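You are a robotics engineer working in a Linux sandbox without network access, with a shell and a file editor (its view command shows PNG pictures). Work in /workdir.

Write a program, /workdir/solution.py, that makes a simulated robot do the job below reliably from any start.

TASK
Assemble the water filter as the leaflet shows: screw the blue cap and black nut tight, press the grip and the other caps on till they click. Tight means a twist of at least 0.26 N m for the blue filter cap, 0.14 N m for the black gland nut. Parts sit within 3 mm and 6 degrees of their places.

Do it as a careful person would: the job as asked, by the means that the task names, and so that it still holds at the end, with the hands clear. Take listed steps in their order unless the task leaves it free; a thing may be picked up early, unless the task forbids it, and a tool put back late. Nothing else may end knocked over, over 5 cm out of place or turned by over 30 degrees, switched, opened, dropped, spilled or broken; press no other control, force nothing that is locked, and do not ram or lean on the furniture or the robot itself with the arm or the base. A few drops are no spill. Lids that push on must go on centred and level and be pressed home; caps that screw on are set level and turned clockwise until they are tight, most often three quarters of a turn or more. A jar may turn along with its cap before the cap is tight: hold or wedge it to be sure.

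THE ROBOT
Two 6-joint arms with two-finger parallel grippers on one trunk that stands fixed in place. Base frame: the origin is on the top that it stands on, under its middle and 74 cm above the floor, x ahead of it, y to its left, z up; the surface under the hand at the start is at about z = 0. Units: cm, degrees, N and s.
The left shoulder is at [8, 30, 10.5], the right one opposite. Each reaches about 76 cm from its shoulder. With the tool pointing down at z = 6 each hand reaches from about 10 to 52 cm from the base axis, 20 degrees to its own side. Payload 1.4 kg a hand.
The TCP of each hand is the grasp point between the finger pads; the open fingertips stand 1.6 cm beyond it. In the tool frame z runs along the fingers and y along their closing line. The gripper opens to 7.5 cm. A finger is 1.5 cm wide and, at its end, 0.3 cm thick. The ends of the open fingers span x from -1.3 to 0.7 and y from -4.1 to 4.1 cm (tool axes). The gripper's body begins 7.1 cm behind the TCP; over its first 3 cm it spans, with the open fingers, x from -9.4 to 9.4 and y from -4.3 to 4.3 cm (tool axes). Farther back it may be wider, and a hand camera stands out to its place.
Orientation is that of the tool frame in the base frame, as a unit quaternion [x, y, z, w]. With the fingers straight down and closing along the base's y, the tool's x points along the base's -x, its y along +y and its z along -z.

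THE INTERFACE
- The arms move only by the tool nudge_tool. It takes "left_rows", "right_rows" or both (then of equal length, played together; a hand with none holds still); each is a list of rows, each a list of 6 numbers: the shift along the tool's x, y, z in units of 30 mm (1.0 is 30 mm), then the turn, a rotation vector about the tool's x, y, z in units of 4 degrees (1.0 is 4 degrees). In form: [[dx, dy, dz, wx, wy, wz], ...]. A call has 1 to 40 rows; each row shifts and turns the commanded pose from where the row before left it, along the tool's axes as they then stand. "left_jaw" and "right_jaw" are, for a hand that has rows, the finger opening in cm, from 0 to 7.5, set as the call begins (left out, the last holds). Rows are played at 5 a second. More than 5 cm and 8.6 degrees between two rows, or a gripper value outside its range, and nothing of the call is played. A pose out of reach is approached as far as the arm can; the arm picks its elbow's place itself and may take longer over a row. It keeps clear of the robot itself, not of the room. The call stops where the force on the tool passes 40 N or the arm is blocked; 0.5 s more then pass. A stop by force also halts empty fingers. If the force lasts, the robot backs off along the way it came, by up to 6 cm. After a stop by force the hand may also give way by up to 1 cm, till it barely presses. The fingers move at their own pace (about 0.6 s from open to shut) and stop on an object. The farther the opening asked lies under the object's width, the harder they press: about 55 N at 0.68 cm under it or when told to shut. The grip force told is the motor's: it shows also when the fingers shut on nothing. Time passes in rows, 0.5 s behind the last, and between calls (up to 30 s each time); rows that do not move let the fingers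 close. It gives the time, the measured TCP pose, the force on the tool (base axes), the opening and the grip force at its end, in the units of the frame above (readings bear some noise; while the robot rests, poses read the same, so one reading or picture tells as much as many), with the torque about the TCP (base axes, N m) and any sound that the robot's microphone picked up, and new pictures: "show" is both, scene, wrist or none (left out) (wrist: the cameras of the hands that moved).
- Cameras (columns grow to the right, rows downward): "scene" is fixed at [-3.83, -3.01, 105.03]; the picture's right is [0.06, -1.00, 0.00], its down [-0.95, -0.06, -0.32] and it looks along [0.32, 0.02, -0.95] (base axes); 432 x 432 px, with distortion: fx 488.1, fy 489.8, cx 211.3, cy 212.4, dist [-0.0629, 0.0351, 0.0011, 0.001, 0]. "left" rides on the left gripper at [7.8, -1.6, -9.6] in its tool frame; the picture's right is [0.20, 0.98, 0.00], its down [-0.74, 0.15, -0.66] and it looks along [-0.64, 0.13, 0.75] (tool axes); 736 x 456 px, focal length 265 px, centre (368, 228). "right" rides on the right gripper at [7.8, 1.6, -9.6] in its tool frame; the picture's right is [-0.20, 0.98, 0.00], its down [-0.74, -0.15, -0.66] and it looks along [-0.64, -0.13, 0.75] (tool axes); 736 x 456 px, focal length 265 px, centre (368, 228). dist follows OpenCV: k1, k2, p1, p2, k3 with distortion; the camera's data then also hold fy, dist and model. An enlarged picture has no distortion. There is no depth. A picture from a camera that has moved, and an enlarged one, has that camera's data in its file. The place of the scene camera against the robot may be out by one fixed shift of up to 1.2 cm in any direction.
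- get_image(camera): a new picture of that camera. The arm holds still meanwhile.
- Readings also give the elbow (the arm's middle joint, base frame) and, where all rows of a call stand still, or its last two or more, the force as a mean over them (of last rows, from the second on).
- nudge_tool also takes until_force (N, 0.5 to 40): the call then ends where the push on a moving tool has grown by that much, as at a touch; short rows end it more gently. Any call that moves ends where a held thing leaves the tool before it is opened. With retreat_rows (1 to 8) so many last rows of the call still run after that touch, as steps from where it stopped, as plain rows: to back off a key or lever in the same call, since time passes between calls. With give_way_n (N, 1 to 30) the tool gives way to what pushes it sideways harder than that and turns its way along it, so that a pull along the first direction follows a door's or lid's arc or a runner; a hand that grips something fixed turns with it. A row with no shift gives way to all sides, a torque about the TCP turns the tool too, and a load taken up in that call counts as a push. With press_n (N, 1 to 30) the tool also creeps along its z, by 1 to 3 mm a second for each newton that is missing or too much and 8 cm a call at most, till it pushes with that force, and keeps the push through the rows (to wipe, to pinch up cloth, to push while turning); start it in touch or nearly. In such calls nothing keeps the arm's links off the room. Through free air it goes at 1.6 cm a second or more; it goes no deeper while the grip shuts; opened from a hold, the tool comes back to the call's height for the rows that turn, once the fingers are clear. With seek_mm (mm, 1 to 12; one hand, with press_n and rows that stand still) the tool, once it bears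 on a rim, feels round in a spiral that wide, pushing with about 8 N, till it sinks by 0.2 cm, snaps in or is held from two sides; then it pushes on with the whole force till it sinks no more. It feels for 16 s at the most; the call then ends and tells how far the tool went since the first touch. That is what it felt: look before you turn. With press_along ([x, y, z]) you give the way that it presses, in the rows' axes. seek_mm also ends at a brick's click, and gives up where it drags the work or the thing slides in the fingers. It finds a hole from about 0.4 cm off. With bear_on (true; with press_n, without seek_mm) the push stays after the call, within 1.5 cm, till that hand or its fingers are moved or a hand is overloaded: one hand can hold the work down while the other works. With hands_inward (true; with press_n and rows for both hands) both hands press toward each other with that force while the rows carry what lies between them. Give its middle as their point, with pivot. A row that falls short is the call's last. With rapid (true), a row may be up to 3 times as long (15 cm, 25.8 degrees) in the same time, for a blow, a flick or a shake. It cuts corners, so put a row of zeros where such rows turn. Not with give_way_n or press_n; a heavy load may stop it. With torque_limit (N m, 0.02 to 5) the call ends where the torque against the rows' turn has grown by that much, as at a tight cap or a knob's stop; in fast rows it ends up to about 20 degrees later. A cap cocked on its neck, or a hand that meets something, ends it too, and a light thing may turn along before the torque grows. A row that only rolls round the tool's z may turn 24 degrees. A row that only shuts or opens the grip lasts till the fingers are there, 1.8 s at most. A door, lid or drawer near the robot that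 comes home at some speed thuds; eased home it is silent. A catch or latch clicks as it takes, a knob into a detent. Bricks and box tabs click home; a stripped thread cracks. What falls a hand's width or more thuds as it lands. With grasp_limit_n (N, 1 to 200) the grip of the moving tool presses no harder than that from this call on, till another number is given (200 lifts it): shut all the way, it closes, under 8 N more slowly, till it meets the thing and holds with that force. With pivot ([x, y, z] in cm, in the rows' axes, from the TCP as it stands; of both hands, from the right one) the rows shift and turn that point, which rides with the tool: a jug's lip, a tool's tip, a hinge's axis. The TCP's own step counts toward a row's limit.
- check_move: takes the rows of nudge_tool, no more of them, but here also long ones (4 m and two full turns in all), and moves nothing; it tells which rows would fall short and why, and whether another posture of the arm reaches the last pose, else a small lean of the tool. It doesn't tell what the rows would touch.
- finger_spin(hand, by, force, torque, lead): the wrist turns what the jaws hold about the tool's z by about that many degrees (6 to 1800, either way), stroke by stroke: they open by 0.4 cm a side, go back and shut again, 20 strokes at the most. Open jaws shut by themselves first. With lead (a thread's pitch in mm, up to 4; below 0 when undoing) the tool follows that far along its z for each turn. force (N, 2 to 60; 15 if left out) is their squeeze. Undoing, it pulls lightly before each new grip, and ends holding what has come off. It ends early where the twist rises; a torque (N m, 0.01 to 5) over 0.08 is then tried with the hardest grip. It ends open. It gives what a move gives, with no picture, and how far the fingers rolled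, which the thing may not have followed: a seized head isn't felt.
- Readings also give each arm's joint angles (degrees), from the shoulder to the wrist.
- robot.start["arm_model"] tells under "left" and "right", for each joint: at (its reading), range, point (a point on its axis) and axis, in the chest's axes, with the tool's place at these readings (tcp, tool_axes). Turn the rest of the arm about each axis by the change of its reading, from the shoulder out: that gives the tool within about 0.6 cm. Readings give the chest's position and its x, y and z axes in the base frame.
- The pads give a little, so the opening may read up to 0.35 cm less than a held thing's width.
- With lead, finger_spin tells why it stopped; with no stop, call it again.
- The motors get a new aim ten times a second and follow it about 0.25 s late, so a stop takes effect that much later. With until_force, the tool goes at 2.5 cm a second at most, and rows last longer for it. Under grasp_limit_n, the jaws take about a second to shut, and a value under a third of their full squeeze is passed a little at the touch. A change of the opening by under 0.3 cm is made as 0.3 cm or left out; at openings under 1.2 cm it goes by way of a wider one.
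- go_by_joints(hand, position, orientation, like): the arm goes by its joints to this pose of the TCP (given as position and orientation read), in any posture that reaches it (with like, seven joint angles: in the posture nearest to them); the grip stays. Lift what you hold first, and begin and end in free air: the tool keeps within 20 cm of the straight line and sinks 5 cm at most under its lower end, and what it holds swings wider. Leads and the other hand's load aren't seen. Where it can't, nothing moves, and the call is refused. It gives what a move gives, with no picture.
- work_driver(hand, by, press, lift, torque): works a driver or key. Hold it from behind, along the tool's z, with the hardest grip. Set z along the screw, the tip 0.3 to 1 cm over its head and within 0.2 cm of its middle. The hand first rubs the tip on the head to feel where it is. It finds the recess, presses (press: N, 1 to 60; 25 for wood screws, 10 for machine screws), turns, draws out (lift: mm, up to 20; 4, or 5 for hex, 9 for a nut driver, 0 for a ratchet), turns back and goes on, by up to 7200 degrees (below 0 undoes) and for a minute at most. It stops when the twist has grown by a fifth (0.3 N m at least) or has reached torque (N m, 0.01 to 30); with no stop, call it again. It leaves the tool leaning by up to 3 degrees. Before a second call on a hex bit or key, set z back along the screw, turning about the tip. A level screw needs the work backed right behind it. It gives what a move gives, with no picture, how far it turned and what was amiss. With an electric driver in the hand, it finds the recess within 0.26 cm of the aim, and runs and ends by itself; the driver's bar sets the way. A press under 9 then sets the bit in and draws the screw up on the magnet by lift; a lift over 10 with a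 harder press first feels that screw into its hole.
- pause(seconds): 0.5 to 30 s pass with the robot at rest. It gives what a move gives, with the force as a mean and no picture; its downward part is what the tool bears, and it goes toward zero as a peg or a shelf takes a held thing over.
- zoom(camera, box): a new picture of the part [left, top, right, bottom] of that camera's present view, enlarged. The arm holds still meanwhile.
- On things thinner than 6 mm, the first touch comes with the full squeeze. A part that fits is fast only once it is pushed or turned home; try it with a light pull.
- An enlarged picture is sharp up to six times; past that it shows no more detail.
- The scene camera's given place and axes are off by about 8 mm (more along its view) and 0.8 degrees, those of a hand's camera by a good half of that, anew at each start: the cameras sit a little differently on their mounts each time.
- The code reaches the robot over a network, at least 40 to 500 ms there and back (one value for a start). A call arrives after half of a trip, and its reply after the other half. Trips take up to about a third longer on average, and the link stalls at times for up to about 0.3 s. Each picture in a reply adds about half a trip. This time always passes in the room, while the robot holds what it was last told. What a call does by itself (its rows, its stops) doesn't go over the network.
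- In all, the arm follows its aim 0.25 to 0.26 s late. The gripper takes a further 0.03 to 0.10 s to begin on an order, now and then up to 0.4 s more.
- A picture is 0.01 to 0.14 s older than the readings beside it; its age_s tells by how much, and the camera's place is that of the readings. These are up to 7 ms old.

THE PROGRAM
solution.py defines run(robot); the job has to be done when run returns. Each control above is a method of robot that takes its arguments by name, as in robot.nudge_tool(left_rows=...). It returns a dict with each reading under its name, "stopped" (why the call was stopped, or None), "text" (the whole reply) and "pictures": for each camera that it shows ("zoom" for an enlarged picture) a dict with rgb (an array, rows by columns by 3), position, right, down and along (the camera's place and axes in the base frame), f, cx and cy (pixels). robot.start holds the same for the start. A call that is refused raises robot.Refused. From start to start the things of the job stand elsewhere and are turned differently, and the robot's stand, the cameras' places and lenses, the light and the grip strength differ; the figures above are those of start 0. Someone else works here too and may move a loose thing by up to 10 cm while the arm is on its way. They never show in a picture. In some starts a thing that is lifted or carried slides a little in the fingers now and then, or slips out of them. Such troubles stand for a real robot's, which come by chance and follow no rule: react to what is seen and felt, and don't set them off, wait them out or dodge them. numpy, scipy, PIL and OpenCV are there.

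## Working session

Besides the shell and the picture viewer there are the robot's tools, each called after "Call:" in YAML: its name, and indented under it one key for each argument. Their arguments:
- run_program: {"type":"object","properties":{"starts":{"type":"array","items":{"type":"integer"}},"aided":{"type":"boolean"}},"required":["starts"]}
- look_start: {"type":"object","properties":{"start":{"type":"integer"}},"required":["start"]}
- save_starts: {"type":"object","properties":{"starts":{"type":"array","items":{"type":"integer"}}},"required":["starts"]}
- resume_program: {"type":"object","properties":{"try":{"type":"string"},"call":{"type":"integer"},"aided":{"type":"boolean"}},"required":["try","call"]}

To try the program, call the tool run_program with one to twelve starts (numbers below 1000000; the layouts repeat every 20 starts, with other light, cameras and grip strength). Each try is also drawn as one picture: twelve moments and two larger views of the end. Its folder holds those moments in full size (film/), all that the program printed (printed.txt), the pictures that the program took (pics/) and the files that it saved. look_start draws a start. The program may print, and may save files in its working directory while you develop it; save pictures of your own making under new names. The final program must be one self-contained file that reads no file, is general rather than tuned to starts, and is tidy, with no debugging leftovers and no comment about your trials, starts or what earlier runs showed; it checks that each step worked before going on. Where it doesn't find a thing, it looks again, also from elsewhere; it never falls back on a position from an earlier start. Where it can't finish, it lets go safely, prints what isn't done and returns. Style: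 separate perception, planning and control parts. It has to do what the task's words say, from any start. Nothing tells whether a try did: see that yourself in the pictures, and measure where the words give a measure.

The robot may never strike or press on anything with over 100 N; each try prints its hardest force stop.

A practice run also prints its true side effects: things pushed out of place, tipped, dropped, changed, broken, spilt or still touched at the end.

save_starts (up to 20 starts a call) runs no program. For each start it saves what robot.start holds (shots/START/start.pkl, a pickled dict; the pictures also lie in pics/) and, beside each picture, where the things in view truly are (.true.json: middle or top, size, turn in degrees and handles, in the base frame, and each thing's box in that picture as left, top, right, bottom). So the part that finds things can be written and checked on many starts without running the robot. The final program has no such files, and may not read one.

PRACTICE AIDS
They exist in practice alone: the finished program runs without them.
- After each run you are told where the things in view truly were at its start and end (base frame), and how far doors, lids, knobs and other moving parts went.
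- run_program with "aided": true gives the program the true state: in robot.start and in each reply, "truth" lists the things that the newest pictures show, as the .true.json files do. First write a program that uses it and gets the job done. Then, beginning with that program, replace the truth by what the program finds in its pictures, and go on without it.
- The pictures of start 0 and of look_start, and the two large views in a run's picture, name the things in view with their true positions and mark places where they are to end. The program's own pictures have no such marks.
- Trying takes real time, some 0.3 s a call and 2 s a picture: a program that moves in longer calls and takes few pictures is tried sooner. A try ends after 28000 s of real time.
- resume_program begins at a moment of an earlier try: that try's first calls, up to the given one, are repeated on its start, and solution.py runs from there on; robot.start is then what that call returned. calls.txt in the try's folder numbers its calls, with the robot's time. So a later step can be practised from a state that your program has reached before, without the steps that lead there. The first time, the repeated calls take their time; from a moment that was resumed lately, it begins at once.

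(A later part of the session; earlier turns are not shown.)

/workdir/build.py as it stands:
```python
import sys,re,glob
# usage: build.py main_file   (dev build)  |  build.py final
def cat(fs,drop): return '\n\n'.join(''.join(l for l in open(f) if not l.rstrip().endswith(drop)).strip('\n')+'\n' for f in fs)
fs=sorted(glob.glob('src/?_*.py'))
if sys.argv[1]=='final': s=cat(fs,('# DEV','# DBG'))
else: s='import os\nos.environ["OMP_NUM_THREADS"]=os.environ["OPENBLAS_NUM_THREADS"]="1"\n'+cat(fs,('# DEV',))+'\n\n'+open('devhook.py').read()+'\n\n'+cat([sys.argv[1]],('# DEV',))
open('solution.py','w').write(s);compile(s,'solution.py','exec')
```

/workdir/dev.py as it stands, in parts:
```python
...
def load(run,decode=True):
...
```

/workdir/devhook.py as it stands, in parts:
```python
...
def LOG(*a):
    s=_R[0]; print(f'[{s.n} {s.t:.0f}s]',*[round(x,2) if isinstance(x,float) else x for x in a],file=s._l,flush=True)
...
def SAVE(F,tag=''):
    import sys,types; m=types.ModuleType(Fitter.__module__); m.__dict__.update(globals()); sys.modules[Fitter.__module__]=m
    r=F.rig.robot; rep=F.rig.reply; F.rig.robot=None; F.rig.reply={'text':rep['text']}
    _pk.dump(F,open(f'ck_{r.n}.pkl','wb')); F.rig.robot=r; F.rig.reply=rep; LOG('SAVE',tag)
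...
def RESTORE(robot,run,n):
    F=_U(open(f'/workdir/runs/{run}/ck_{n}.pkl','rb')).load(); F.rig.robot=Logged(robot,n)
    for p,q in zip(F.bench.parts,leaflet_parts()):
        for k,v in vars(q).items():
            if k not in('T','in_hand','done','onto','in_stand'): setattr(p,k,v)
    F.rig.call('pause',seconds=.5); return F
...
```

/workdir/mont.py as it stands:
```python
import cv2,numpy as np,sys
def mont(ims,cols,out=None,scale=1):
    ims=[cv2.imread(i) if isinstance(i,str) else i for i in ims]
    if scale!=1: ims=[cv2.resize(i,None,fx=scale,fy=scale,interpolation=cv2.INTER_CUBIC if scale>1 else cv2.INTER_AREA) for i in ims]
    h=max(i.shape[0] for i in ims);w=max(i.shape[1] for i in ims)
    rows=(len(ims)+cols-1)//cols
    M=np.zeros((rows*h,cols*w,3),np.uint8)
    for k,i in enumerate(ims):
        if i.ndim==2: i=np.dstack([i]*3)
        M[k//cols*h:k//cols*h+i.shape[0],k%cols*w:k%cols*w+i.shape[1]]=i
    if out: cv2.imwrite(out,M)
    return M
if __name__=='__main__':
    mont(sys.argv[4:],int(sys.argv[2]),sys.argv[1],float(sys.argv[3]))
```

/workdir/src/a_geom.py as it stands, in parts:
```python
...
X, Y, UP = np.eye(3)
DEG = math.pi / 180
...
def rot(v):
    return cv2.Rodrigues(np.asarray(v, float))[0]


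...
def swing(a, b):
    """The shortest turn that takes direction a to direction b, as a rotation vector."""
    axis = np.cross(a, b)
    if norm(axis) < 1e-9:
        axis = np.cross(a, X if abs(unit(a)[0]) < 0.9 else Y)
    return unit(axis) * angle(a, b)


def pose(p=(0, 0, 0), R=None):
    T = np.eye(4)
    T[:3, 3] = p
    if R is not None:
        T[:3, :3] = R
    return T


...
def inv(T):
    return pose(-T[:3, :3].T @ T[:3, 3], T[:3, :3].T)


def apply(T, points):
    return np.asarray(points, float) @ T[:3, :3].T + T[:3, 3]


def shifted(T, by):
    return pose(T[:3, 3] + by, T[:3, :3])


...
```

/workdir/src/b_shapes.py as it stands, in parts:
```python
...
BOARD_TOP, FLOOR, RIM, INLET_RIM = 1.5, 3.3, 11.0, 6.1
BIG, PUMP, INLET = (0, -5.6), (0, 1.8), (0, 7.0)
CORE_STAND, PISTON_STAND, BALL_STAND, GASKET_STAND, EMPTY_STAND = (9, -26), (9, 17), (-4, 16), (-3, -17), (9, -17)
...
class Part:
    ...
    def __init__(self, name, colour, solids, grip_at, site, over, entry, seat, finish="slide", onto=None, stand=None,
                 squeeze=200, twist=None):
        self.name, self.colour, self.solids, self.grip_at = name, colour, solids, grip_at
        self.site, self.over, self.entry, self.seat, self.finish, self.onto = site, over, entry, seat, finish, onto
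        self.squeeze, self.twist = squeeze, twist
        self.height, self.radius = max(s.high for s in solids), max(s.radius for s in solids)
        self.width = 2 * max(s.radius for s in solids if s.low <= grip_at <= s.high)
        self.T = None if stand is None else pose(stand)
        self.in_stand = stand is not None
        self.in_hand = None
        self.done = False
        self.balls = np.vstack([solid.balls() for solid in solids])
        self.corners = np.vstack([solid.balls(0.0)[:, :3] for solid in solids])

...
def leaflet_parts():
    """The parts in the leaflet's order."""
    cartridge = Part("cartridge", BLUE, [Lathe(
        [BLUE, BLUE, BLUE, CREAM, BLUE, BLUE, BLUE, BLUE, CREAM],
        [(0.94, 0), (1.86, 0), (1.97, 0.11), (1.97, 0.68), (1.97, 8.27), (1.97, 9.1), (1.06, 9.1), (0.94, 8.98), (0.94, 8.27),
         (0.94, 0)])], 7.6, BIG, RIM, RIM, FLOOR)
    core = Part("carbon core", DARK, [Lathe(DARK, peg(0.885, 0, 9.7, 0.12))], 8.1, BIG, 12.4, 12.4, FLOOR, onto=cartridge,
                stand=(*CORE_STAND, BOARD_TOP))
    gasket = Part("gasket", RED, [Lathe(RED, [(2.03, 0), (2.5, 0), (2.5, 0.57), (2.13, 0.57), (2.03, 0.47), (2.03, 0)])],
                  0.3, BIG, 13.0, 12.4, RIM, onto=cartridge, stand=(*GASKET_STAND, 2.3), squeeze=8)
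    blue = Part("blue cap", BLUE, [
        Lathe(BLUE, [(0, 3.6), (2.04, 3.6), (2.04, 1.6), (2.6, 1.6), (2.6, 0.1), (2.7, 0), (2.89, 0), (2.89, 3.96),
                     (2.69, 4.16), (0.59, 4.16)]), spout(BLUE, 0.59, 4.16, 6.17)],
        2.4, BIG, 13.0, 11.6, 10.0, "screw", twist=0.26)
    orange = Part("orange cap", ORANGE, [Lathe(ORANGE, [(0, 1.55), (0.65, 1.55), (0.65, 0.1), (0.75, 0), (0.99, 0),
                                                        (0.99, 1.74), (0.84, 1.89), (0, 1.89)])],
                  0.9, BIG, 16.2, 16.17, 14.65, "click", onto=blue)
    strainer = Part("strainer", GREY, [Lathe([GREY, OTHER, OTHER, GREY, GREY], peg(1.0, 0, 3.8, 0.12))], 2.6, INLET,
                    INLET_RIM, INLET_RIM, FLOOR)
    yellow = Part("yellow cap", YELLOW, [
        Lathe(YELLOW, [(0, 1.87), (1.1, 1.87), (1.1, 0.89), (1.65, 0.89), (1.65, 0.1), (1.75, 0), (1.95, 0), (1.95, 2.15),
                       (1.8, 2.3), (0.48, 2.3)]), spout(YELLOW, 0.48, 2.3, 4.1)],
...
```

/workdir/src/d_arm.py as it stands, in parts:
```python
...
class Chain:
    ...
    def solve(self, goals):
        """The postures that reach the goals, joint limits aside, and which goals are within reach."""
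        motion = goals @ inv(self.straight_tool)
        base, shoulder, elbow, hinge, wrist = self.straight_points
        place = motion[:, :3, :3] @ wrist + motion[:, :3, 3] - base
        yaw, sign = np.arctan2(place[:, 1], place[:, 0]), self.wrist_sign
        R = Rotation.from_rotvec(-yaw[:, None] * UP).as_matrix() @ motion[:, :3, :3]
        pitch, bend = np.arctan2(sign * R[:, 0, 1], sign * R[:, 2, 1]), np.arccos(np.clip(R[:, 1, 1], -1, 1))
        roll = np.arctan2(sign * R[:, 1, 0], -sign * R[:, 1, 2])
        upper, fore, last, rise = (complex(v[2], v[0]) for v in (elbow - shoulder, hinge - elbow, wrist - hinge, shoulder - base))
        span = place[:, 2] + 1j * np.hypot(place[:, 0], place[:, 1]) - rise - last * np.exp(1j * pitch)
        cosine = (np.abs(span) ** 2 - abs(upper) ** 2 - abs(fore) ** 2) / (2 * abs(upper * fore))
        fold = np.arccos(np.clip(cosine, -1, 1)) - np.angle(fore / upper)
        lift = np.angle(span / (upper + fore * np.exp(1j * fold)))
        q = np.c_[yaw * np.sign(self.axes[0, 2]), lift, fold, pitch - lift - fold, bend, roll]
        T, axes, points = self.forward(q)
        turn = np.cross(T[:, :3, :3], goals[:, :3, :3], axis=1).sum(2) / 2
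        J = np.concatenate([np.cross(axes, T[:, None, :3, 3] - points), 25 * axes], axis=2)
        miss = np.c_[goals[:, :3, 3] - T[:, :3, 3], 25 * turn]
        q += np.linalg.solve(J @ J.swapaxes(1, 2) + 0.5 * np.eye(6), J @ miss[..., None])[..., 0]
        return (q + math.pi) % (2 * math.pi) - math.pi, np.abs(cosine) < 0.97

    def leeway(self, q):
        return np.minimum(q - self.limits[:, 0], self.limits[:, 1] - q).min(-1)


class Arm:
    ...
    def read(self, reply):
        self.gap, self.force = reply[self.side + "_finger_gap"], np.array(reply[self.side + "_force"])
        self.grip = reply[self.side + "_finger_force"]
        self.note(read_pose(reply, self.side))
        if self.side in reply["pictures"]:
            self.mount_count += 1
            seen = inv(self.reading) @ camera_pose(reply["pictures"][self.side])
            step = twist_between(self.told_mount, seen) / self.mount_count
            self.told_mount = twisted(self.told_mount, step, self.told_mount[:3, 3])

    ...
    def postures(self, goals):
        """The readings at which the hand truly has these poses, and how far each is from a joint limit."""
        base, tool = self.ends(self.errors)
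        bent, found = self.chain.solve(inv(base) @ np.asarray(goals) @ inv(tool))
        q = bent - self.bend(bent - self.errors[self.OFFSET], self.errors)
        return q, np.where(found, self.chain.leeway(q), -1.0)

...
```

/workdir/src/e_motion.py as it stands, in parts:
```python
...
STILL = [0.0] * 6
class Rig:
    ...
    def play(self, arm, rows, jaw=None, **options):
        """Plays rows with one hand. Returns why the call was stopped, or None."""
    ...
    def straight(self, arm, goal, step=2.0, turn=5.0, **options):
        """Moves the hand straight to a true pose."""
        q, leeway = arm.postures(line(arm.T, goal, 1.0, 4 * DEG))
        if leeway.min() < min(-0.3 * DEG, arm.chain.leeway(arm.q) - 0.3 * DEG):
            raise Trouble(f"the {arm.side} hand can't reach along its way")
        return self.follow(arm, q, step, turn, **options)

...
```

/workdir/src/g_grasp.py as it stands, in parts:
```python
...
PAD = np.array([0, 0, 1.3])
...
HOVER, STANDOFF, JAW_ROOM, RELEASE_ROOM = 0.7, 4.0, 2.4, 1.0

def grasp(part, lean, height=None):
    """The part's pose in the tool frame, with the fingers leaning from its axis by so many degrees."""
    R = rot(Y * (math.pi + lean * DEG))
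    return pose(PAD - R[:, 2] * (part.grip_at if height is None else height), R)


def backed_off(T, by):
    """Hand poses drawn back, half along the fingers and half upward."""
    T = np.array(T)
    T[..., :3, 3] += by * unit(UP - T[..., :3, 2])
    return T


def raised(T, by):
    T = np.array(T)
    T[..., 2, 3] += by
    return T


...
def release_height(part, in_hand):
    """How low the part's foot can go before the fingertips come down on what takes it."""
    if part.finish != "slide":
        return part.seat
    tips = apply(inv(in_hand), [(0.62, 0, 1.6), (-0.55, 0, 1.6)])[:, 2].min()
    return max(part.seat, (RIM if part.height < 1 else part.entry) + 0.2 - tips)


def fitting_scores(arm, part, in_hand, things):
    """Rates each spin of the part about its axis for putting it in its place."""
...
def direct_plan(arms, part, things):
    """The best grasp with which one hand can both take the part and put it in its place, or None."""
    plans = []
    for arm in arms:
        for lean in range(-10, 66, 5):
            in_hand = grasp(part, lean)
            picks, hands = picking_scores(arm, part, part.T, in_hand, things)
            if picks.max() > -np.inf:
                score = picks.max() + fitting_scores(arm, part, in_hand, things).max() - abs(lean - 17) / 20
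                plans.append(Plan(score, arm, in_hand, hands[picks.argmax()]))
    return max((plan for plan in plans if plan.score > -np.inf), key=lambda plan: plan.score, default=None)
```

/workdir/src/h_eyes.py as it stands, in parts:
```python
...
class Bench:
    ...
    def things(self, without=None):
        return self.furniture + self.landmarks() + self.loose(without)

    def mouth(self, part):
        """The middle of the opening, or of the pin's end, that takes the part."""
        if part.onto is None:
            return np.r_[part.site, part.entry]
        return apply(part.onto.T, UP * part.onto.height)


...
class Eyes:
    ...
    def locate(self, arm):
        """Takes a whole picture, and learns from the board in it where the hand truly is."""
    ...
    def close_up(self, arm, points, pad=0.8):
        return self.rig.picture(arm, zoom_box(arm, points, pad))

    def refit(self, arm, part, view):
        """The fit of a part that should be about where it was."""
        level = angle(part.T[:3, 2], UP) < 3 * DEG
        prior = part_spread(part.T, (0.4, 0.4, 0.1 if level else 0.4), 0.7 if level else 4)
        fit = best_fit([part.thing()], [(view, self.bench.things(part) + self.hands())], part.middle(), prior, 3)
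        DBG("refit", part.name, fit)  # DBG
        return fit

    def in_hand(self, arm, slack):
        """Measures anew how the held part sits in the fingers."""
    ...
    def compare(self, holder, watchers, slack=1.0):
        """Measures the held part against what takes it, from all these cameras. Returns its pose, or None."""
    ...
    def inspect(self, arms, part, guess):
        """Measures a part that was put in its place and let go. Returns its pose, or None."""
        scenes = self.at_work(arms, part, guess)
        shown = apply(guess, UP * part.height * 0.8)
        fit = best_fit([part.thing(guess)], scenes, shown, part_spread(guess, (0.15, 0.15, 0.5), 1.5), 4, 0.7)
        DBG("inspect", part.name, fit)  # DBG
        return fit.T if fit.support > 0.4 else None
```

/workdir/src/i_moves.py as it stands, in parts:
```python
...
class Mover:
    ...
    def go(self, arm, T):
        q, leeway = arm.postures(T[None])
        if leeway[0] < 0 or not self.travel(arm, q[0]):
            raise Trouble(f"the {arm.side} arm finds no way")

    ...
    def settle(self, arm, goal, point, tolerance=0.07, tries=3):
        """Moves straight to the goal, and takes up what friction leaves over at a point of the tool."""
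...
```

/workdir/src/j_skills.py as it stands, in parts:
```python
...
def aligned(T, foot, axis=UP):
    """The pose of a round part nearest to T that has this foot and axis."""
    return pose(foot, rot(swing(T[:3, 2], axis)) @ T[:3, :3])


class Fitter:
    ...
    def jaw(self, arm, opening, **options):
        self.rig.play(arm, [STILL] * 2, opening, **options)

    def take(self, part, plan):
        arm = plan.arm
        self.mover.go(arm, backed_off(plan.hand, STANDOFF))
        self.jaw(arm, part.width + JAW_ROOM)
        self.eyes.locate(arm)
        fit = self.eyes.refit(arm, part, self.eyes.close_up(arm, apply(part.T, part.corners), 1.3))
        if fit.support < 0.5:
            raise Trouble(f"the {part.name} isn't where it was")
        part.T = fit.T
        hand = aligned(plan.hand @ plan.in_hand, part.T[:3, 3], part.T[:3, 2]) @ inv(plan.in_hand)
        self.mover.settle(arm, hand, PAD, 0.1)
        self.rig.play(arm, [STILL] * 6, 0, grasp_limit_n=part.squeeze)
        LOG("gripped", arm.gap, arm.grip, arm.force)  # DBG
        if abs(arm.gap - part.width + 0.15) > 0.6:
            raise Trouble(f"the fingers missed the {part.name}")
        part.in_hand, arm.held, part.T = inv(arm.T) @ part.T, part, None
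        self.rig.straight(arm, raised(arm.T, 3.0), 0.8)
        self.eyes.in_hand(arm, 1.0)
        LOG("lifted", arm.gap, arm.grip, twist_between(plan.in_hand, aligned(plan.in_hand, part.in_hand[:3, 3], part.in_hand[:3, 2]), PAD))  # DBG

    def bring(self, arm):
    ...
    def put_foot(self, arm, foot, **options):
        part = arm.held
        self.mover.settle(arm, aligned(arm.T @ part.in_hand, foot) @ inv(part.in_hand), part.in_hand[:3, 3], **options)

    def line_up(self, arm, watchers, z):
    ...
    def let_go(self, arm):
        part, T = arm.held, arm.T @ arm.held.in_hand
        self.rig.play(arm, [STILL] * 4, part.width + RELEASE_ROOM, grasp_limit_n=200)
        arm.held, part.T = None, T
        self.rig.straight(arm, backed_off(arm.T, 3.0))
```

View /workdir/runs/010_start1/film.png

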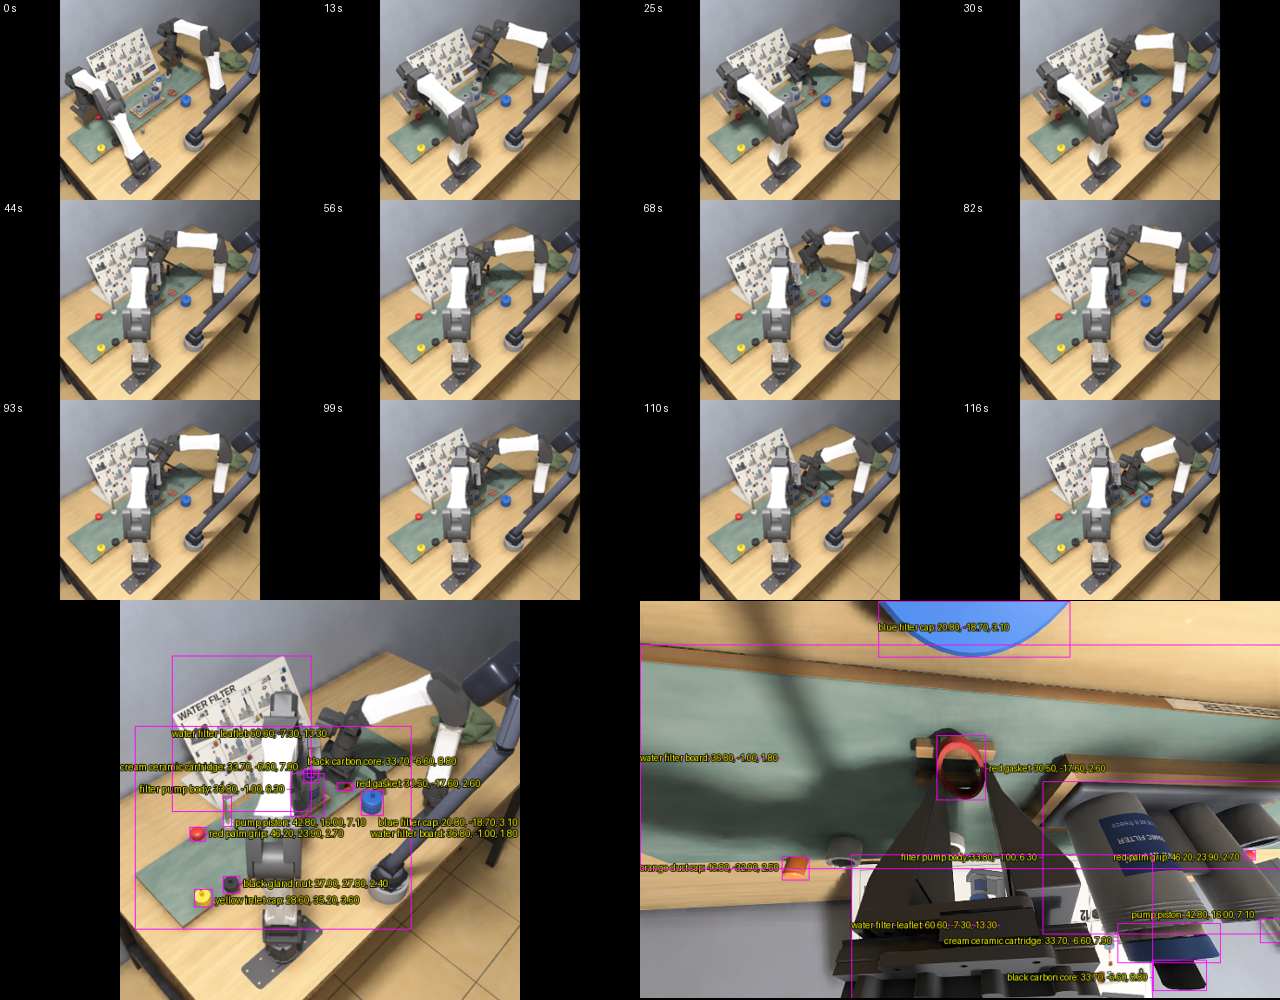

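```bash
cd /workdir && python - <<'E'
import re
s=open('src/b_shapes.py').read()
s=s.replace('8.1, BIG, 12.4, 12.4, FLOOR, onto=cartridge','8.1, BIG, 12.4, 12.4, 3.9, onto=cartridge')
s=s.replace('0.3, BIG, 13.0, 12.4, RIM','0.3, BIG, 13.6, 12.4, RIM').replace('2.4, BIG, 13.0, 11.6, 10.0','2.4, BIG, 13.6, 11.6, 10.0')
open('src/b_shapes.py','w').write(s)
E
cat > m2.py <<'E'
def run(robot):
    F=RESTORE(robot,'010_start1',85); part=F.bench.parts[2]
    plan=direct_plan(F.arms,part,F.bench.things(part)); arm=plan.arm; self=F
    self.mover.go(arm, backed_off(plan.hand, STANDOFF))
    self.jaw(arm, 6.5); LOG('gap',arm.gap,arm.grip)
    self.eyes.locate(arm)
    fit = self.eyes.refit(arm, part, self.eyes.close_up(arm, apply(part.T, part.corners), 1.3))
    part.T = fit.T
    hand = aligned(plan.hand @ plan.in_hand, part.T[:3, 3], part.T[:3, 2]) @ inv(plan.in_hand)
    self.mover.settle(arm, hand, PAD, 0.1)
    for g in (5.5,5.15,4.8):
        self.rig.play(arm,[STILL]*3,g); LOG('gap',g,arm.gap,arm.grip)
    part.in_hand, arm.held, part.T = inv(arm.T) @ part.T, part, None
    self.rig.straight(arm, raised(arm.T, 3.0), 0.8); LOG('gap',arm.gap,arm.grip)
    self.eyes.in_hand(arm, 1.0)
    W=F.bring(arm); SAVE(F,'brought'); LOG('gap',arm.gap,arm.grip)
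    F.line_up(arm,W,part.entry+.3); SAVE(F,'lined')
    m=F.bench.mouth(part)
    for z in (part.entry-.1,part.entry-.5):
        F.put_foot(arm,np.r_[m[:2],z],tries=2)
        T=F.eyes.compare(arm,W,1); LOG('down',z,None if T is None else (T[:3,3]-np.r_[m[:2],z],swing(UP,T[:3,2])/DEG),arm.gap)
    F.let_go(arm)
    T=F.eyes.inspect([arm]+W,part,aligned(part.T,np.r_[part.site,part.seat])); LOG('seated',None if T is None else (T[:3,3],swing(UP,T[:3,2])/DEG))
    part.T=T if T is not None else pose((*part.site,part.seat)); part.done=True
    SAVE(F,'end')
E
python build.py m2.py
```

```text
(no output)
```

Call:
resume_program:
  try: "010_start1"
  call: 85
  aided: true

```text
start 1: the program crashed; ended at 120 s after 12 calls; force stops 0; side effects: filter seal is still touched; picture: runs/011_start1/film.png
truly, at the start (base frame, cm): cream ceramic cartridge middle [38.4, -14.5, 6.1], turned -30.0 degrees; black carbon core middle [42.8, -27.0, 6.4], turned -90.0 degrees; red gasket middle [30.8, -18.0, 2.6], turned -90.0 degrees; mesh strainer middle [23.0, 13.2, 1.9], turned 7.0 degrees; steel valve ball middle [29.8, 15.0, 3.1], turned -90.0 degrees; pump piston middle [42.8, 16.0, 7.1], turned -90.0 degrees; blue filter cap middle [20.8, -18.7, 3.1], turned 159.0 degrees; orange dust cap middle [46.8, -32.9, 2.5], turned 134.0 degrees; yellow inlet cap middle [28.6, 35.2, 3.6], turned 121.0 degrees; black gland nut middle [27.0, 27.8, 2.4], turned 47.0 degrees; red palm grip middle [46.2, 23.9, 2.7], turned -68.0 degrees; filter pump body middle [33.8, -1.0, 6.3], turned -90.0 degrees; water filter leaflet middle [60.6, -7.3, 13.3], turned -87.0 degrees; water filter board middle [36.8, -1.0, 1.8], turned -90.0 degrees; green hiking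 shorts middle [22.9, -69.3, 3.3], its own corners (two of the hem, then the upper outer ends) [[18.1, -68.3, 0.1], [18.7, -80.0, 0.1], [29.6, -81.4, 0.5], [32.2, -66.5, 0.3]], the middle of its top edge [25.0, -76.9, 0.1], 19% lying open
truly, at the end (base frame, cm): cream ceramic cartridge middle [33.7, -6.6, 7.9], turned 28.0 degrees; red gasket middle [30.9, -18.0, 2.6], turned -91.0 degrees; mesh strainer middle [23.0, 13.2, 1.9], turned 7.0 degrees; steel valve ball middle [29.8, 15.0, 3.1], turned -90.0 degrees; pump piston middle [42.8, 16.0, 7.1], turned -90.0 degrees; blue filter cap middle [20.8, -18.7, 3.1], turned 159.0 degrees; orange dust cap middle [46.8, -32.9, 2.5], turned 134.0 degrees; yellow inlet cap middle [28.6, 35.2, 3.6], turned 120.0 degrees; black gland nut middle [27.0, 27.8, 2.4], turned 47.0 degrees; red palm grip middle [46.2, 23.9, 2.7], turned -68.0 degrees; filter pump body middle [33.8, -1.0, 6.3], turned -90.0 degrees; water filter board middle [36.8, -1.0, 1.8], turned -90.0 degrees; water filter leaflet middle [60.6, -7.3, 13.3], turned -87.0 degrees
Traceback (most recent call last):
  File "solution.py", line 1442, in run
    self.rig.straight(arm, raised(arm.T, 3.0), 0.8); LOG('gap',arm.gap,arm.grip)
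    ~~~~~~~~~~~~~~~~~^^^^^^^^^^^^^^^^^^^^^^^^^^^^^^
  File "solution.py", line 933, in straight
    raise Trouble(f"the {arm.side} hand can't reach along its way")
<run_path>.Trouble: the left hand can't reach along its way
```

```bash
cd /workdir; cat runs/011_start1/dbg.txt; python - <<'E'
import dev
L=dev.load('011_start1')
for n,kw,r in L[-8:]:
    if isinstance(r,dict): print(n,{k:v for k,v in kw.items() if 'rows' not in k},r.get('left_joint angles'),r.get('left_finger_gap'),r.get('left_finger_force'))
print(L[-1][2]['text'])
E
```

```text
[89 110s] gap 6.5 0.1
[90 110s]     locate left [-0.08 -0.23  0.01] [ 0.01 -0.4   0.03] sup 0.85 390 sc 1.13
[91 110s]     refit gasket [-0.05  0.05  0.1 ] [0.26 0.49 0.  ] sup 0.77 277 sc 1.04
[92 114s] settle [ 0.02 -0.27  0.02] [-0.2  -0.18  0.15] [-1.6  2.8 -0.9]
[93 114s] settle [-0.14  0.14  0.07] [0.17 0.03 0.21] [-2.7  7.  -2.1]
[94 115s] settle [0.05 0.01 0.23] [-0.35  0.05 -0.04] [ 2.3 -4.3  0.5]
[95 117s] gap 5.5 5.51 0.1
[96 118s] gap 5.15 5.21 0.3
[97 120s] gap 4.8 4.83 0.2
get_image {'camera': 'left'} None None None
zoom {'camera': 'left', 'box': [276, 82, 473, 204]} None None None
nudge_tool {} [65.0, 55.4, 0.0, 39.4, 58.7, 90.2, 4.5] 6.5 0.1
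nudge_tool {} [65.0, 56.5, 0.0, 37.5, 59.1, 90.2, 4.4] 6.5 0.1
nudge_tool {} [65.2, 56.6, 0.0, 37.5, 59.5, 90.6, 4.8] 6.5 0.0
nudge_tool {'left_jaw': 5.5} [65.2, 56.3, 0.0, 38.2, 59.5, 90.6, 4.8] 5.51 0.1
nudge_tool {'left_jaw': 5.15} [65.2, 56.1, 0.0, 38.6, 59.2, 90.6, 4.8] 5.21 0.3
nudge_tool {'left_jaw': 4.8} [65.3, 56.1, 0.0, 38.6, 59.2, 91.0, 4.7] 4.83 0.2
time: 119.8
left_position: [29.12, -20.38, 5.67]
left_orientation: [0.489, 0.842, -0.122, 0.19]
left_force: [0.2, 0.4, -1.0]
left_mean force: [0.78, 0.21, -0.76]
left_torque: [-0.02, -0.03, 0.0]
left_finger_gap: 4.83
left_finger_force: 0.2
left_joint angles: [65.3, 56.1, 0.0, 38.6, 59.2, 91.0, 4.7]
left_elbow: [16.0, 8.32, 25.22]
right_position: [34.49, -29.99, 23.96]
right_orientation: [-0.003, 0.954, 0.004, 0.3]
right_force: [0.6, -0.5, 0.7]
right_mean force: [0.64, -0.13, 0.75]
right_torque: [0.01, 0.0, 0.05]
right_finger_gap: 2.74
right_finger_force: 0.0
right_joint angles: [-0.3, -14.8, 0.0, 94.8, 65.1, 89.2, -0.5]
right_elbow: [1.31, -30.02, 35.99]
left joints allow a turn about the tool's z of: [120.0, -110.0]
chest position: [0.02, -0.0, 10.5]
chest axes: [[1.0, 0.0, 0.0], [0.0, 1.0, 0.0], [0.0, 0.0, 1.0]]
```

```bash
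cd /workdir && python - <<'E'
s=open('src/d_arm.py').read()
s=s.replace('"""The postures that reach the goals, joint limits aside, and which goals are within reach."""','"""The postures that reach the goals, joint limits aside, and how far the elbow is from its dead points."""')
s=s.replace('- math.pi, np.abs(cosine) < 0.97','- math.pi, (np.arccos(np.minimum(np.abs(cosine), 1)) - 12 * DEG) / 3')
s=s.replace('bent, found = self.chain.solve','bent, reach = self.chain.solve').replace('np.where(found, self.chain.leeway(q), -1.0)','np.minimum(reach, self.chain.leeway(q))')
open('src/d_arm.py','w').write(s)
E
python build.py m2.py
```

```text
(no output)
```

Call:
resume_program:
  try: "010_start1"
  call: 85

```text
start 1: the program crashed; ended at 130 s after 20 calls; force stops 0; side effects: none; picture: runs/012_start1/film.png
truly, at the start (base frame, cm): cream ceramic cartridge middle [38.4, -14.5, 6.1], turned -30.0 degrees; black carbon core middle [42.8, -27.0, 6.4], turned -90.0 degrees; red gasket middle [30.8, -18.0, 2.6], turned -90.0 degrees; mesh strainer middle [23.0, 13.2, 1.9], turned 7.0 degrees; steel valve ball middle [29.8, 15.0, 3.1], turned -90.0 degrees; pump piston middle [42.8, 16.0, 7.1], turned -90.0 degrees; blue filter cap middle [20.8, -18.7, 3.1], turned 159.0 degrees; orange dust cap middle [46.8, -32.9, 2.5], turned 134.0 degrees; yellow inlet cap middle [28.6, 35.2, 3.6], turned 121.0 degrees; black gland nut middle [27.0, 27.8, 2.4], turned 47.0 degrees; red palm grip middle [46.2, 23.9, 2.7], turned -68.0 degrees; filter pump body middle [33.8, -1.0, 6.3], turned -90.0 degrees; water filter leaflet middle [60.6, -7.3, 13.3], turned -87.0 degrees; water filter board middle [36.8, -1.0, 1.8], turned -90.0 degrees; green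 hiking shorts middle [22.9, -69.3, 3.3], its own corners (two of the hem, then the upper outer ends) [[18.1, -68.3, 0.1], [18.7, -80.0, 0.1], [29.6, -81.4, 0.5], [32.2, -66.5, 0.3]], the middle of its top edge [25.0, -76.9, 0.1], 19% lying open
truly, at the end (base frame, cm): cream ceramic cartridge middle [33.7, -6.6, 7.9], turned 28.0 degrees; black carbon core middle [33.7, -6.6, 8.8], turned -30.0 degrees; red gasket middle [30.7, -17.9, 2.6], turned -96.0 degrees; steel valve ball middle [29.8, 15.0, 3.1], turned -90.0 degrees; pump piston middle [42.8, 16.0, 7.1], turned -90.0 degrees; blue filter cap middle [20.8, -18.7, 3.1], turned 159.0 degrees; orange dust cap middle [46.8, -32.9, 2.5], turned 134.0 degrees; yellow inlet cap middle [28.6, 35.2, 3.6], turned 121.0 degrees; black gland nut middle [27.0, 27.8, 2.4], turned 47.0 degrees; red palm grip middle [46.2, 23.9, 2.7], turned -68.0 degrees; filter pump body middle [33.8, -1.0, 6.3], turned -90.0 degrees; water filter board middle [36.8, -1.0, 1.8], turned -90.0 degrees; water filter leaflet middle [60.6, -7.3, 13.3], turned -87.0 degrees
Traceback (most recent call last):
  File "solution.py", line 1445, in run
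    F.line_up(arm,W,part.entry+.3); SAVE(F,'lined')
    ~~~~~~~~~^^^^^^^^^^^^^^^^^^^^^
  File "solution.py", line 1353, in line_up
    raise Trouble(f"the {part.name} can't be seen in the hand")
<run_path>.Trouble: the gasket can't be seen in the hand
```

```bash
cd /workdir; cat runs/012_start1/dbg.txt
```

```text
[88 108s] gap 6.54 0.0
[89 108s]     locate right [0.22 0.16 0.  ] [-0.13 -0.31 -0.02] sup 0.9 391 sc 1.28
[90 108s]     refit gasket [-0.01 -0.07  0.08] [-0.12 -0.01  0.  ] sup 0.76 285 sc 0.97
[91 111s] settle [ 0.01  0.04 -0.09] [-0.21 -0.4  -0.36] [ 0.3 -0.2  1.1]
[92 112s] gap 5.5 5.51 0.1
[93 114s] gap 5.15 5.13 0.1
[94 115s] gap 4.8 4.83 0.2
[95 117s] gap 4.83 0.1
[96 117s]     inhand gasket [0.03 0.   0.06] [ 0.03  0.39 -0.01] sup 0.15 46 sc 0.09
[98 123s]     locate right [-0.01  0.07 -0.03] [ 0.01 -0.03  0.13] sup 0.92 701 sc 1.05
[100 125s]     locate left [-0.18  0.16 -0.1 ] [ 0.25 -0.17  0.06] sup 0.86 347 sc 1.14
[100 125s] SAVE brought
[100 125s] gap 4.83 0.0
[101 127s] settle [ 0.1   0.07 -0.06] [ 0.41 -0.11  0.12] [2.2 0.5 1.9]
[102 128s] settle [ 0.09 -0.06  0.05] [-0.35 -0.54  0.08] [1.9 2.3 1.2]
[103 129s] settle [ 0.01 -0.11  0.12] [-0.18 -0.05  0.12] [2.3 1.7 2.1]
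[104 129s]     square right [ 0.02 -0.08  0.02] [-0.14 -0.18  0.  ] sup 0.79 526 sc 0.97
[105 129s]     square left [-0.05 -0.01 -0.03] [-0.01 -0.54 -0.11] sup 0.83 591 sc 1.02
[105 129s]     compare gasket [ 0.55 -0.15 -1.03] [0.7  0.73 0.  ] sup 0.26 78 sc 0.16
```

```bash
cd /workdir && python - <<'E'
s=open('src/b_shapes.py').read()
s=s.replace("0.3, BIG, 13.6, 12.4, RIM, onto=cartridge, stand=(*GASKET_STAND, 2.3), squeeze=8)","0.58, BIG, 13.6, 12.4, RIM, onto=cartridge, stand=(*GASKET_STAND, 2.3), wall=0.5)")
s=s.replace("squeeze=200, twist=None):","wall=None, twist=None):").replace("self.squeeze, self.twist = squeeze, twist","self.wall, self.twist = wall, twist")
s=s.replace("self.width = 2 * max(s.radius for s in solids if s.low <= grip_at <= s.high)","self.width = wall or 2 * max(s.radius for s in solids if s.low <= grip_at <= s.high)")
open('src/b_shapes.py','w').write(s)
s=open('src/g_grasp.py').read()
s=s.replace('''def grasp(part, lean, height=None):
    """The part's pose in the tool frame, with the fingers leaning from its axis by so many degrees."""
    R = rot(Y * (math.pi + lean * DEG))
    return pose(PAD - R[:, 2] * (part.grip_at if height is None else height), R)
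''','''def grasp(part, lean, height=None):
    """The part's pose in the tool frame, with the fingers leaning from its axis by so many degrees."""
    R = rot(Y * (math.pi + lean * DEG))
    return pose(PAD - R[:, 2] * (part.grip_at if height is None else height), R)


def grasps(part):
    """Ways to hold a part, each with a cost. A ring is held by its wall, with its hole to either side."""
    if part.wall:
        return [(shifted(grasp(part, lean, 0.5 + abs(lean) / 110), Y * side * (part.radius - part.wall / 2)), abs(lean) / 12)
                for lean in range(-10, 26, 5) for side in (1, -1)]
    return [(grasp(part, lean), abs(lean - 17) / 20) for lean in range(-10, 66, 5)]
''')
s=s.replace('''        for lean in range(-10, 66, 5):
            in_hand = grasp(part, lean)
''','''        for in_hand, cost in grasps(part):
''').replace("- abs(lean - 17) / 20\n","- cost\n")
s=s.replace('''(RIM if part.height < 1 else part.entry) + 0.2 - tips)''','''part.entry + 0.2 - tips)''')
open('src/g_grasp.py','w').write(s)
s=open('src/j_skills.py').read()
s=s.replace(", 0, grasp_limit_n=part.squeeze)",", 0)").replace(", part.width + RELEASE_ROOM, grasp_limit_n=200)",", part.width + RELEASE_ROOM)")
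open('src/j_skills.py','w').write(s)
E
cat > m2.py <<'E'
def run(robot):
    F=RESTORE(robot,'010_start1',85); part=F.bench.parts[2]
    plan=direct_plan(F.arms,part,F.bench.things(part)); arm=plan.arm; self=F
    LOG(arm.side,plan.in_hand,plan.score)
    F.take(part,plan)
    W=F.bring(arm); SAVE(F,'brought'); LOG('gap',arm.gap,arm.grip)
    F.line_up(arm,W,part.entry+.3); SAVE(F,'lined')
    m=F.bench.mouth(part); low=release_height(part,part.in_hand); LOG('low',low)
    for z in (low-.1,):
        F.put_foot(arm,np.r_[m[:2],z],tries=2)
        T=F.eyes.compare(arm,W,1); LOG('down',z,None if T is None else (T[:3,3]-np.r_[m[:2],z],swing(UP,T[:3,2])/DEG),arm.gap)
    self.rig.play(arm, [STILL] * 4, 1.1); part.T=arm.T@part.in_hand; arm.held=None
    self.rig.straight(arm, raised(arm.T,3))
    T=F.eyes.inspect([arm]+W,part,aligned(part.T,np.r_[part.site,part.seat])); LOG('seated',None if T is None else (T[:3,3],swing(UP,T[:3,2])/DEG))
    part.T=T if T is not None else pose((*part.site,part.seat)); part.done=True
    SAVE(F,'end')
E
python build.py m2.py
```

```text
(no output)
```

Call:
resume_program:
  try: "010_start1"
  call: 85

```text
start 1: the program ran to its end; ended at 141 s after 34 calls; force stops 0; side effects: none; picture: runs/013_start1/film.png
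truly, at the start (base frame, cm): cream ceramic cartridge middle [38.4, -14.5, 6.1], turned -30.0 degrees; black carbon core middle [42.8, -27.0, 6.4], turned -90.0 degrees; red gasket middle [30.8, -18.0, 2.6], turned -90.0 degrees; mesh strainer middle [23.0, 13.2, 1.9], turned 7.0 degrees; steel valve ball middle [29.8, 15.0, 3.1], turned -90.0 degrees; pump piston middle [42.8, 16.0, 7.1], turned -90.0 degrees; blue filter cap middle [20.8, -18.7, 3.1], turned 159.0 degrees; orange dust cap middle [46.8, -32.9, 2.5], turned 134.0 degrees; yellow inlet cap middle [28.6, 35.2, 3.6], turned 121.0 degrees; black gland nut middle [27.0, 27.8, 2.4], turned 47.0 degrees; red palm grip middle [46.2, 23.9, 2.7], turned -68.0 degrees; filter pump body middle [33.8, -1.0, 6.3], turned -90.0 degrees; water filter leaflet middle [60.6, -7.3, 13.3], turned -87.0 degrees; water filter board middle [36.8, -1.0, 1.8], turned -90.0 degrees; green hiking shorts middle [22.9, -69.3, 3.3], its own corners (two of the hem, then the upper outer ends) [[18.1, -68.3, 0.1], [18.7, -80.0, 0.1], [29.6, -81.4, 0.5], [32.2, -66.5, 0.3]], the middle of its top edge [25.0, -76.9, 0.1], 19% lying open
truly, at the end (base frame, cm): cream ceramic cartridge middle [33.7, -6.6, 7.9], turned 28.0 degrees; black carbon core middle [33.7, -6.6, 8.8], turned -30.0 degrees; red gasket middle [33.7, -6.6, 11.3], turned -67.0 degrees; mesh strainer middle [23.0, 13.2, 1.9], turned 7.0 degrees; steel valve ball middle [29.8, 15.0, 3.1], turned -90.0 degrees; pump piston middle [42.8, 16.0, 7.1], turned -90.0 degrees; blue filter cap middle [20.8, -18.7, 3.1], turned 159.0 degrees; orange dust cap middle [46.8, -32.9, 2.5], turned 134.0 degrees; yellow inlet cap middle [28.6, 35.2, 3.6], turned 121.0 degrees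; black gland nut middle [27.0, 27.8, 2.4], turned 47.0 degrees; red palm grip middle [46.2, 23.9, 2.7], turned -68.0 degrees; filter pump body middle [33.8, -1.0, 6.3], turned -90.0 degrees; water filter board middle [36.8, -1.0, 1.8], turned -90.0 degrees; water filter leaflet middle [60.6, -7.3, 13.3], turned -87.0 degrees
```

```bash
cd /workdir; cat runs/013_start1/dbg.txt; ls runs/013_start1/dbg
```

```text
[86 102s] right [[-0.94  0.   -0.34  0.23]
 [ 0.    1.    0.    2.25]
 [ 0.34  0.   -0.94  1.94]
 [ 0.    0.    0.    1.  ]] 2.47
[89 106s]     locate right [0.11 0.03 0.01] [ 0.01 -0.33 -0.14] sup 0.92 494 sc 1.09
[90 106s]     refit gasket [-0.03 -0.03  0.06] [-0.14  0.13 -0.  ] sup 0.69 253 sc 0.98
[91 110s] settle [-0.02  0.01 -0.03] [-0.21 -0.29 -0.2 ] [ 0.6 -1.3  0.6]
[92 112s] gripped 0.38 55.0 [ 0.7 -0.1  1. ]
[94 113s]     inhand gasket [-0.01 -0.04  0.05] [-1.14 -0.36  0.03] sup 0.69 220 sc 0.99
[94 113s] lifted 0.38 54.8 [ 0.04  0.02 -0.08  0.02  0.01 -0.01]
[96 118s]     locate right [-0.03  0.05 -0.06] [-0.05 -0.01  0.18] sup 0.92 529 sc 1.11
[97 118s]     locate left [-0.04  0.03  0.01] [ 0.05  0.   -0.02] sup 0.88 508 sc 1.11
[97 118s] SAVE brought
[97 118s] gap 0.34 55.2
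[98 121s] settle [ 0.21  0.11 -0.03] [ 0.32 -0.07 -0.29] [3.5 1.9 1.2]
[99 122s] settle [ 0.01  0.   -0.15] [-0.16  0.02 -0.06] [1.7 1.3 0.8]
[100 123s] settle [ 0.05 -0.05 -0.08] [-0.02 -0.01 -0.11] [-1.2 -0.8 -0.6]
[101 123s]     square right [ 0.04 -0.05  0.03] [ 0.12 -0.07 -0.04] sup 0.85 863 sc 0.97
[102 123s]     square left [-0.09  0.02  0.01] [-0.16 -0.42 -0.03] sup 0.76 566 sc 0.97
[102 123s]     compare gasket [-0.05  0.1  -0.09] [-1.68 -1.22 -0.  ] sup 0.73 460 sc 1.05
[102 123s] line_up [-0.08  0.16 -0.09] [-1.58 -1.23  0.  ]
[103 126s] settle [0.07 0.01 0.19] [ 0.16 -0.01  0.57] [2.9 1.7 1.5]
[104 127s] settle [-0.09 -0.06 -0.1 ] [ 0.01 -0.02 -0.03] [-1.4  0.  -0.6]
[105 128s] settle [0.04 0.04 0.09] [ 0.19 -0.32 -0.01] [1.8 2.  1.4]
[106 128s]     square right [ 0.12 -0.17  0.06] [ 0.13 -0.11 -0.2 ] sup 0.87 906 sc 0.98
[107 128s]     square left [-0.09  0.03  0.01] [-0.17 -0.4  -0.03] sup 0.78 586 sc 0.96
[107 128s]     compare gasket [-0.08  0.1  -0.03] [-0.4  -0.23  0.  ] sup 0.71 449 sc 1.01
[107 128s] line_up [-0.11  0.07 -0.15] [-0.58  0.02  0.  ]
[108 130s] settle [0.03 0.05 0.12] [ 0.22 -0.28 -0.29] [-0.4 -0.3 -1.5]
[109 131s] settle [ 0.02 -0.01 -0.02] [-0.14  0.29 -0.12] [-0.5  0.2 -1.9]
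[110 131s]     square right [ 0.08 -0.12  0.05] [ 0.17 -0.13 -0.15] sup 0.84 885 sc 0.93
[111 131s]     square left [-0.09  0.02  0.01] [-0.17 -0.41 -0.03] sup 0.8 587 sc 1.0
[111 131s]     compare gasket [ 0.04 -0.06  0.01] [-0.21 -0.06 -0.  ] sup 0.74 464 sc 1.03
[111 131s] line_up [ 0.04 -0.03 -0.01] [-0.04 -0.49  0.  ]
[111 131s] SAVE lined
[111 131s] low 12.37
[112 134s] settle [-0.04  0.04 -0.22] [ 0.02  0.21 -0.03] [0.9 0.8 0.8]
[113 135s] settle [-0.02  0.01 -0.01] [-0.11  0.01 -0.08] [-0.3  0.1  1.3]
[114 135s]     square right [ 0.1  -0.13  0.01] [ 0.14 -0.07 -0.21] sup 0.84 900 sc 0.95
[115 135s]     square left [-0.1   0.03  0.02] [-0.16 -0.39 -0.03] sup 0.78 592 sc 1.03
[115 135s]     compare gasket [-0.02  0.01  0.04] [-0.13 -0.07 -0.  ] sup 0.79 433 sc 1.08
[115 135s] down 12.27 (array([-0.  ,  0.03,  0.01]), array([ 0.  , -0.13,  0.  ])) 0.34
[118 140s]     square right [ 0.1  -0.13  0.02] [ 0.13 -0.05 -0.16] sup 0.87 898 sc 1.0
[119 140s]     square left [-0.1   0.03  0.01] [-0.17 -0.39 -0.05] sup 0.75 558 sc 0.97
[119 140s]     inspect gasket [-0.08  0.06  0.03] [ 0.26  0.17 -0.  ] sup 0.77 290 sc 1.22
[119 140s] seated (array([-0.09, -5.54, 11.03]), array([ 0.26,  0.17, -0.  ]))
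[119 140s] SAVE end
0089_locate0.jpg
0090_refit0.jpg
0094_inhand0.jpg
0096_locate0.jpg
0097_locate0.jpg
0101_square0.jpg
0102_compare0.jpg
0102_compare1.jpg
0102_square0.jpg
0106_square0.jpg
0107_compare0.jpg
0107_compare1.jpg
0107_square0.jpg
0110_square0.jpg
0111_compare0.jpg
0111_compare1.jpg
0111_square0.jpg
0114_square0.jpg
0115_compare0.jpg
0115_compare1.jpg
0115_square0.jpg
0118_square0.jpg
0119_inspect0.jpg
0119_inspect1.jpg
0119_square0.jpg
```

```bash
cd /workdir && D=runs/013_start1/dbg; python mont.py v/a.png 2 1 $D/0111_compare0.jpg $D/0111_compare1.jpg $D/0115_compare1.jpg $D/0119_inspect1.jpg
```

```text
(no output)
```

View /workdir/v/a.png

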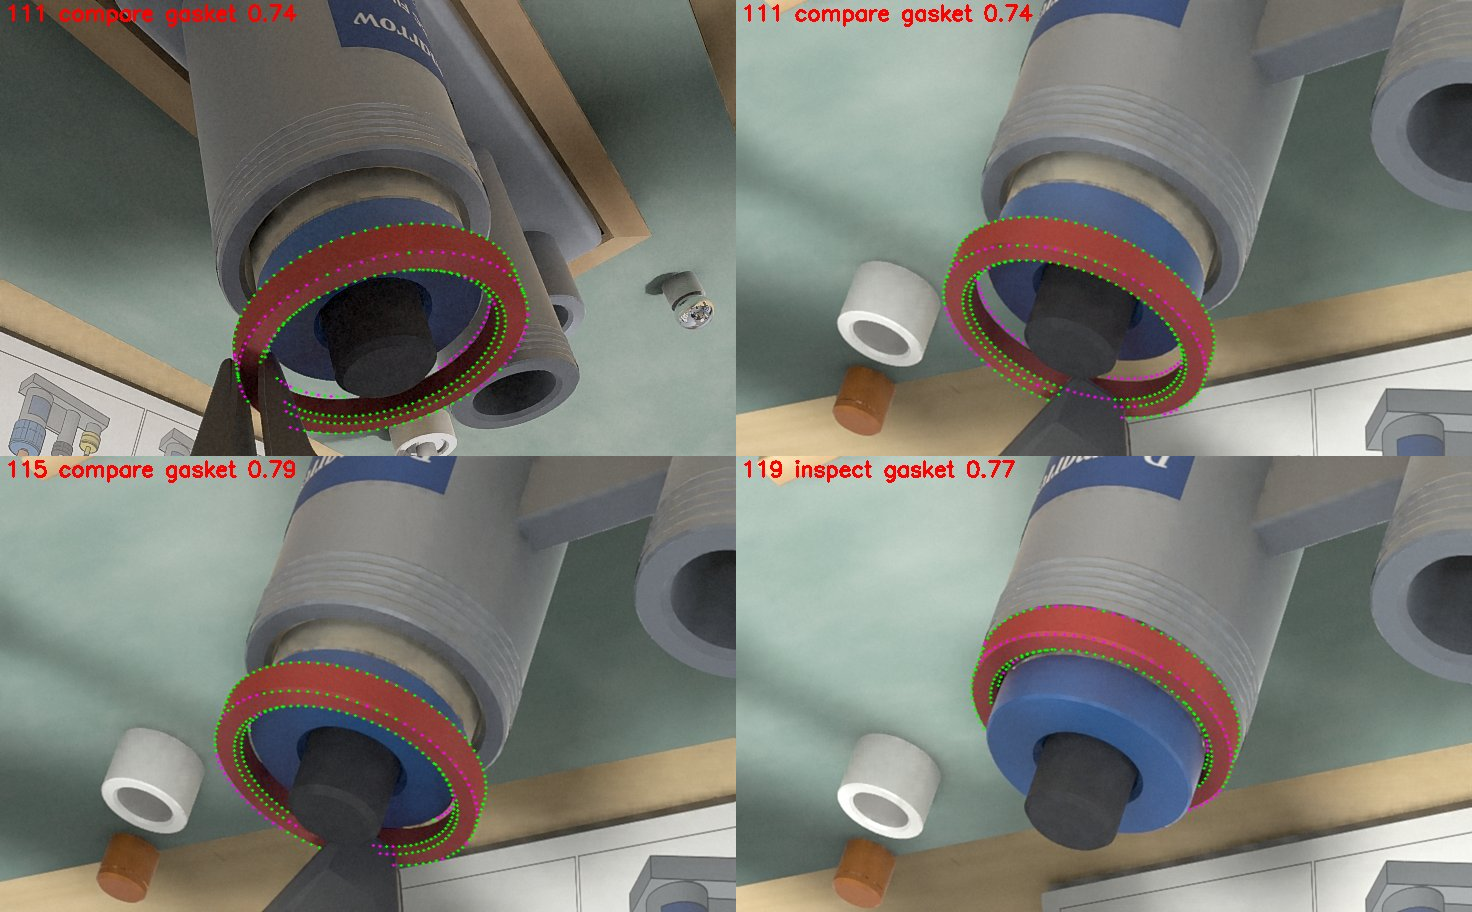

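```bash
cd /workdir && python - <<'E'
s=open('src/b_shapes.py').read()
s=s.replace("[(2.03, 0), (2.5, 0), (2.5, 0.57), (2.13, 0.57), (2.03, 0.47), (2.03, 0)]","[(2.06, 0), (2.5, 0), (2.5, 0.57), (2.14, 0.57), (2.06, 0.47), (2.06, 0)]")
open('src/b_shapes.py','w').write(s)
s=open('src/d_arm.py').read()
s=s.replace("""        self.grip = reply[self.side + "_finger_force"]
""","""        self.grip, self.torque = reply[self.side + "_finger_force"], np.array(reply[self.side + "_torque"])
""")
open('src/d_arm.py','w').write(s)
E
cat > m3.py <<'E'
def run(robot):
    F=RESTORE(robot,'013_start1',119); part=F.bench.parts[3]
    plan=direct_plan(F.arms,part,F.bench.things(part)); arm=plan.arm; self=F
    LOG(arm.side,plan.in_hand[:3].ravel(),plan.score)
    F.take(part,plan)
    LOG(fitting_scores(arm,part,part.in_hand,F.bench.things()))
    W=F.bring(arm); SAVE(F,'brought'); LOG('gap',arm.gap,arm.grip)
    F.line_up(arm,W,12.7); SAVE(F,'lined')
    m=F.bench.mouth(part)
    for z in (11.8,11.2,10.8,10.5,10.2,9.9):
        F.put_foot(arm,np.r_[m[:2],z],tries=1)
        T=F.eyes.compare(arm,W,.7); LOG('down',z,None if T is None else (T[:3,3]-np.r_[m[:2],z],swing(UP,T[:3,2])/DEG),arm.force,arm.torque)
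        SAVE(F)
        if T[2,3]-z>.3: break
E
python build.py m3.py
```

```text
(no output)
```

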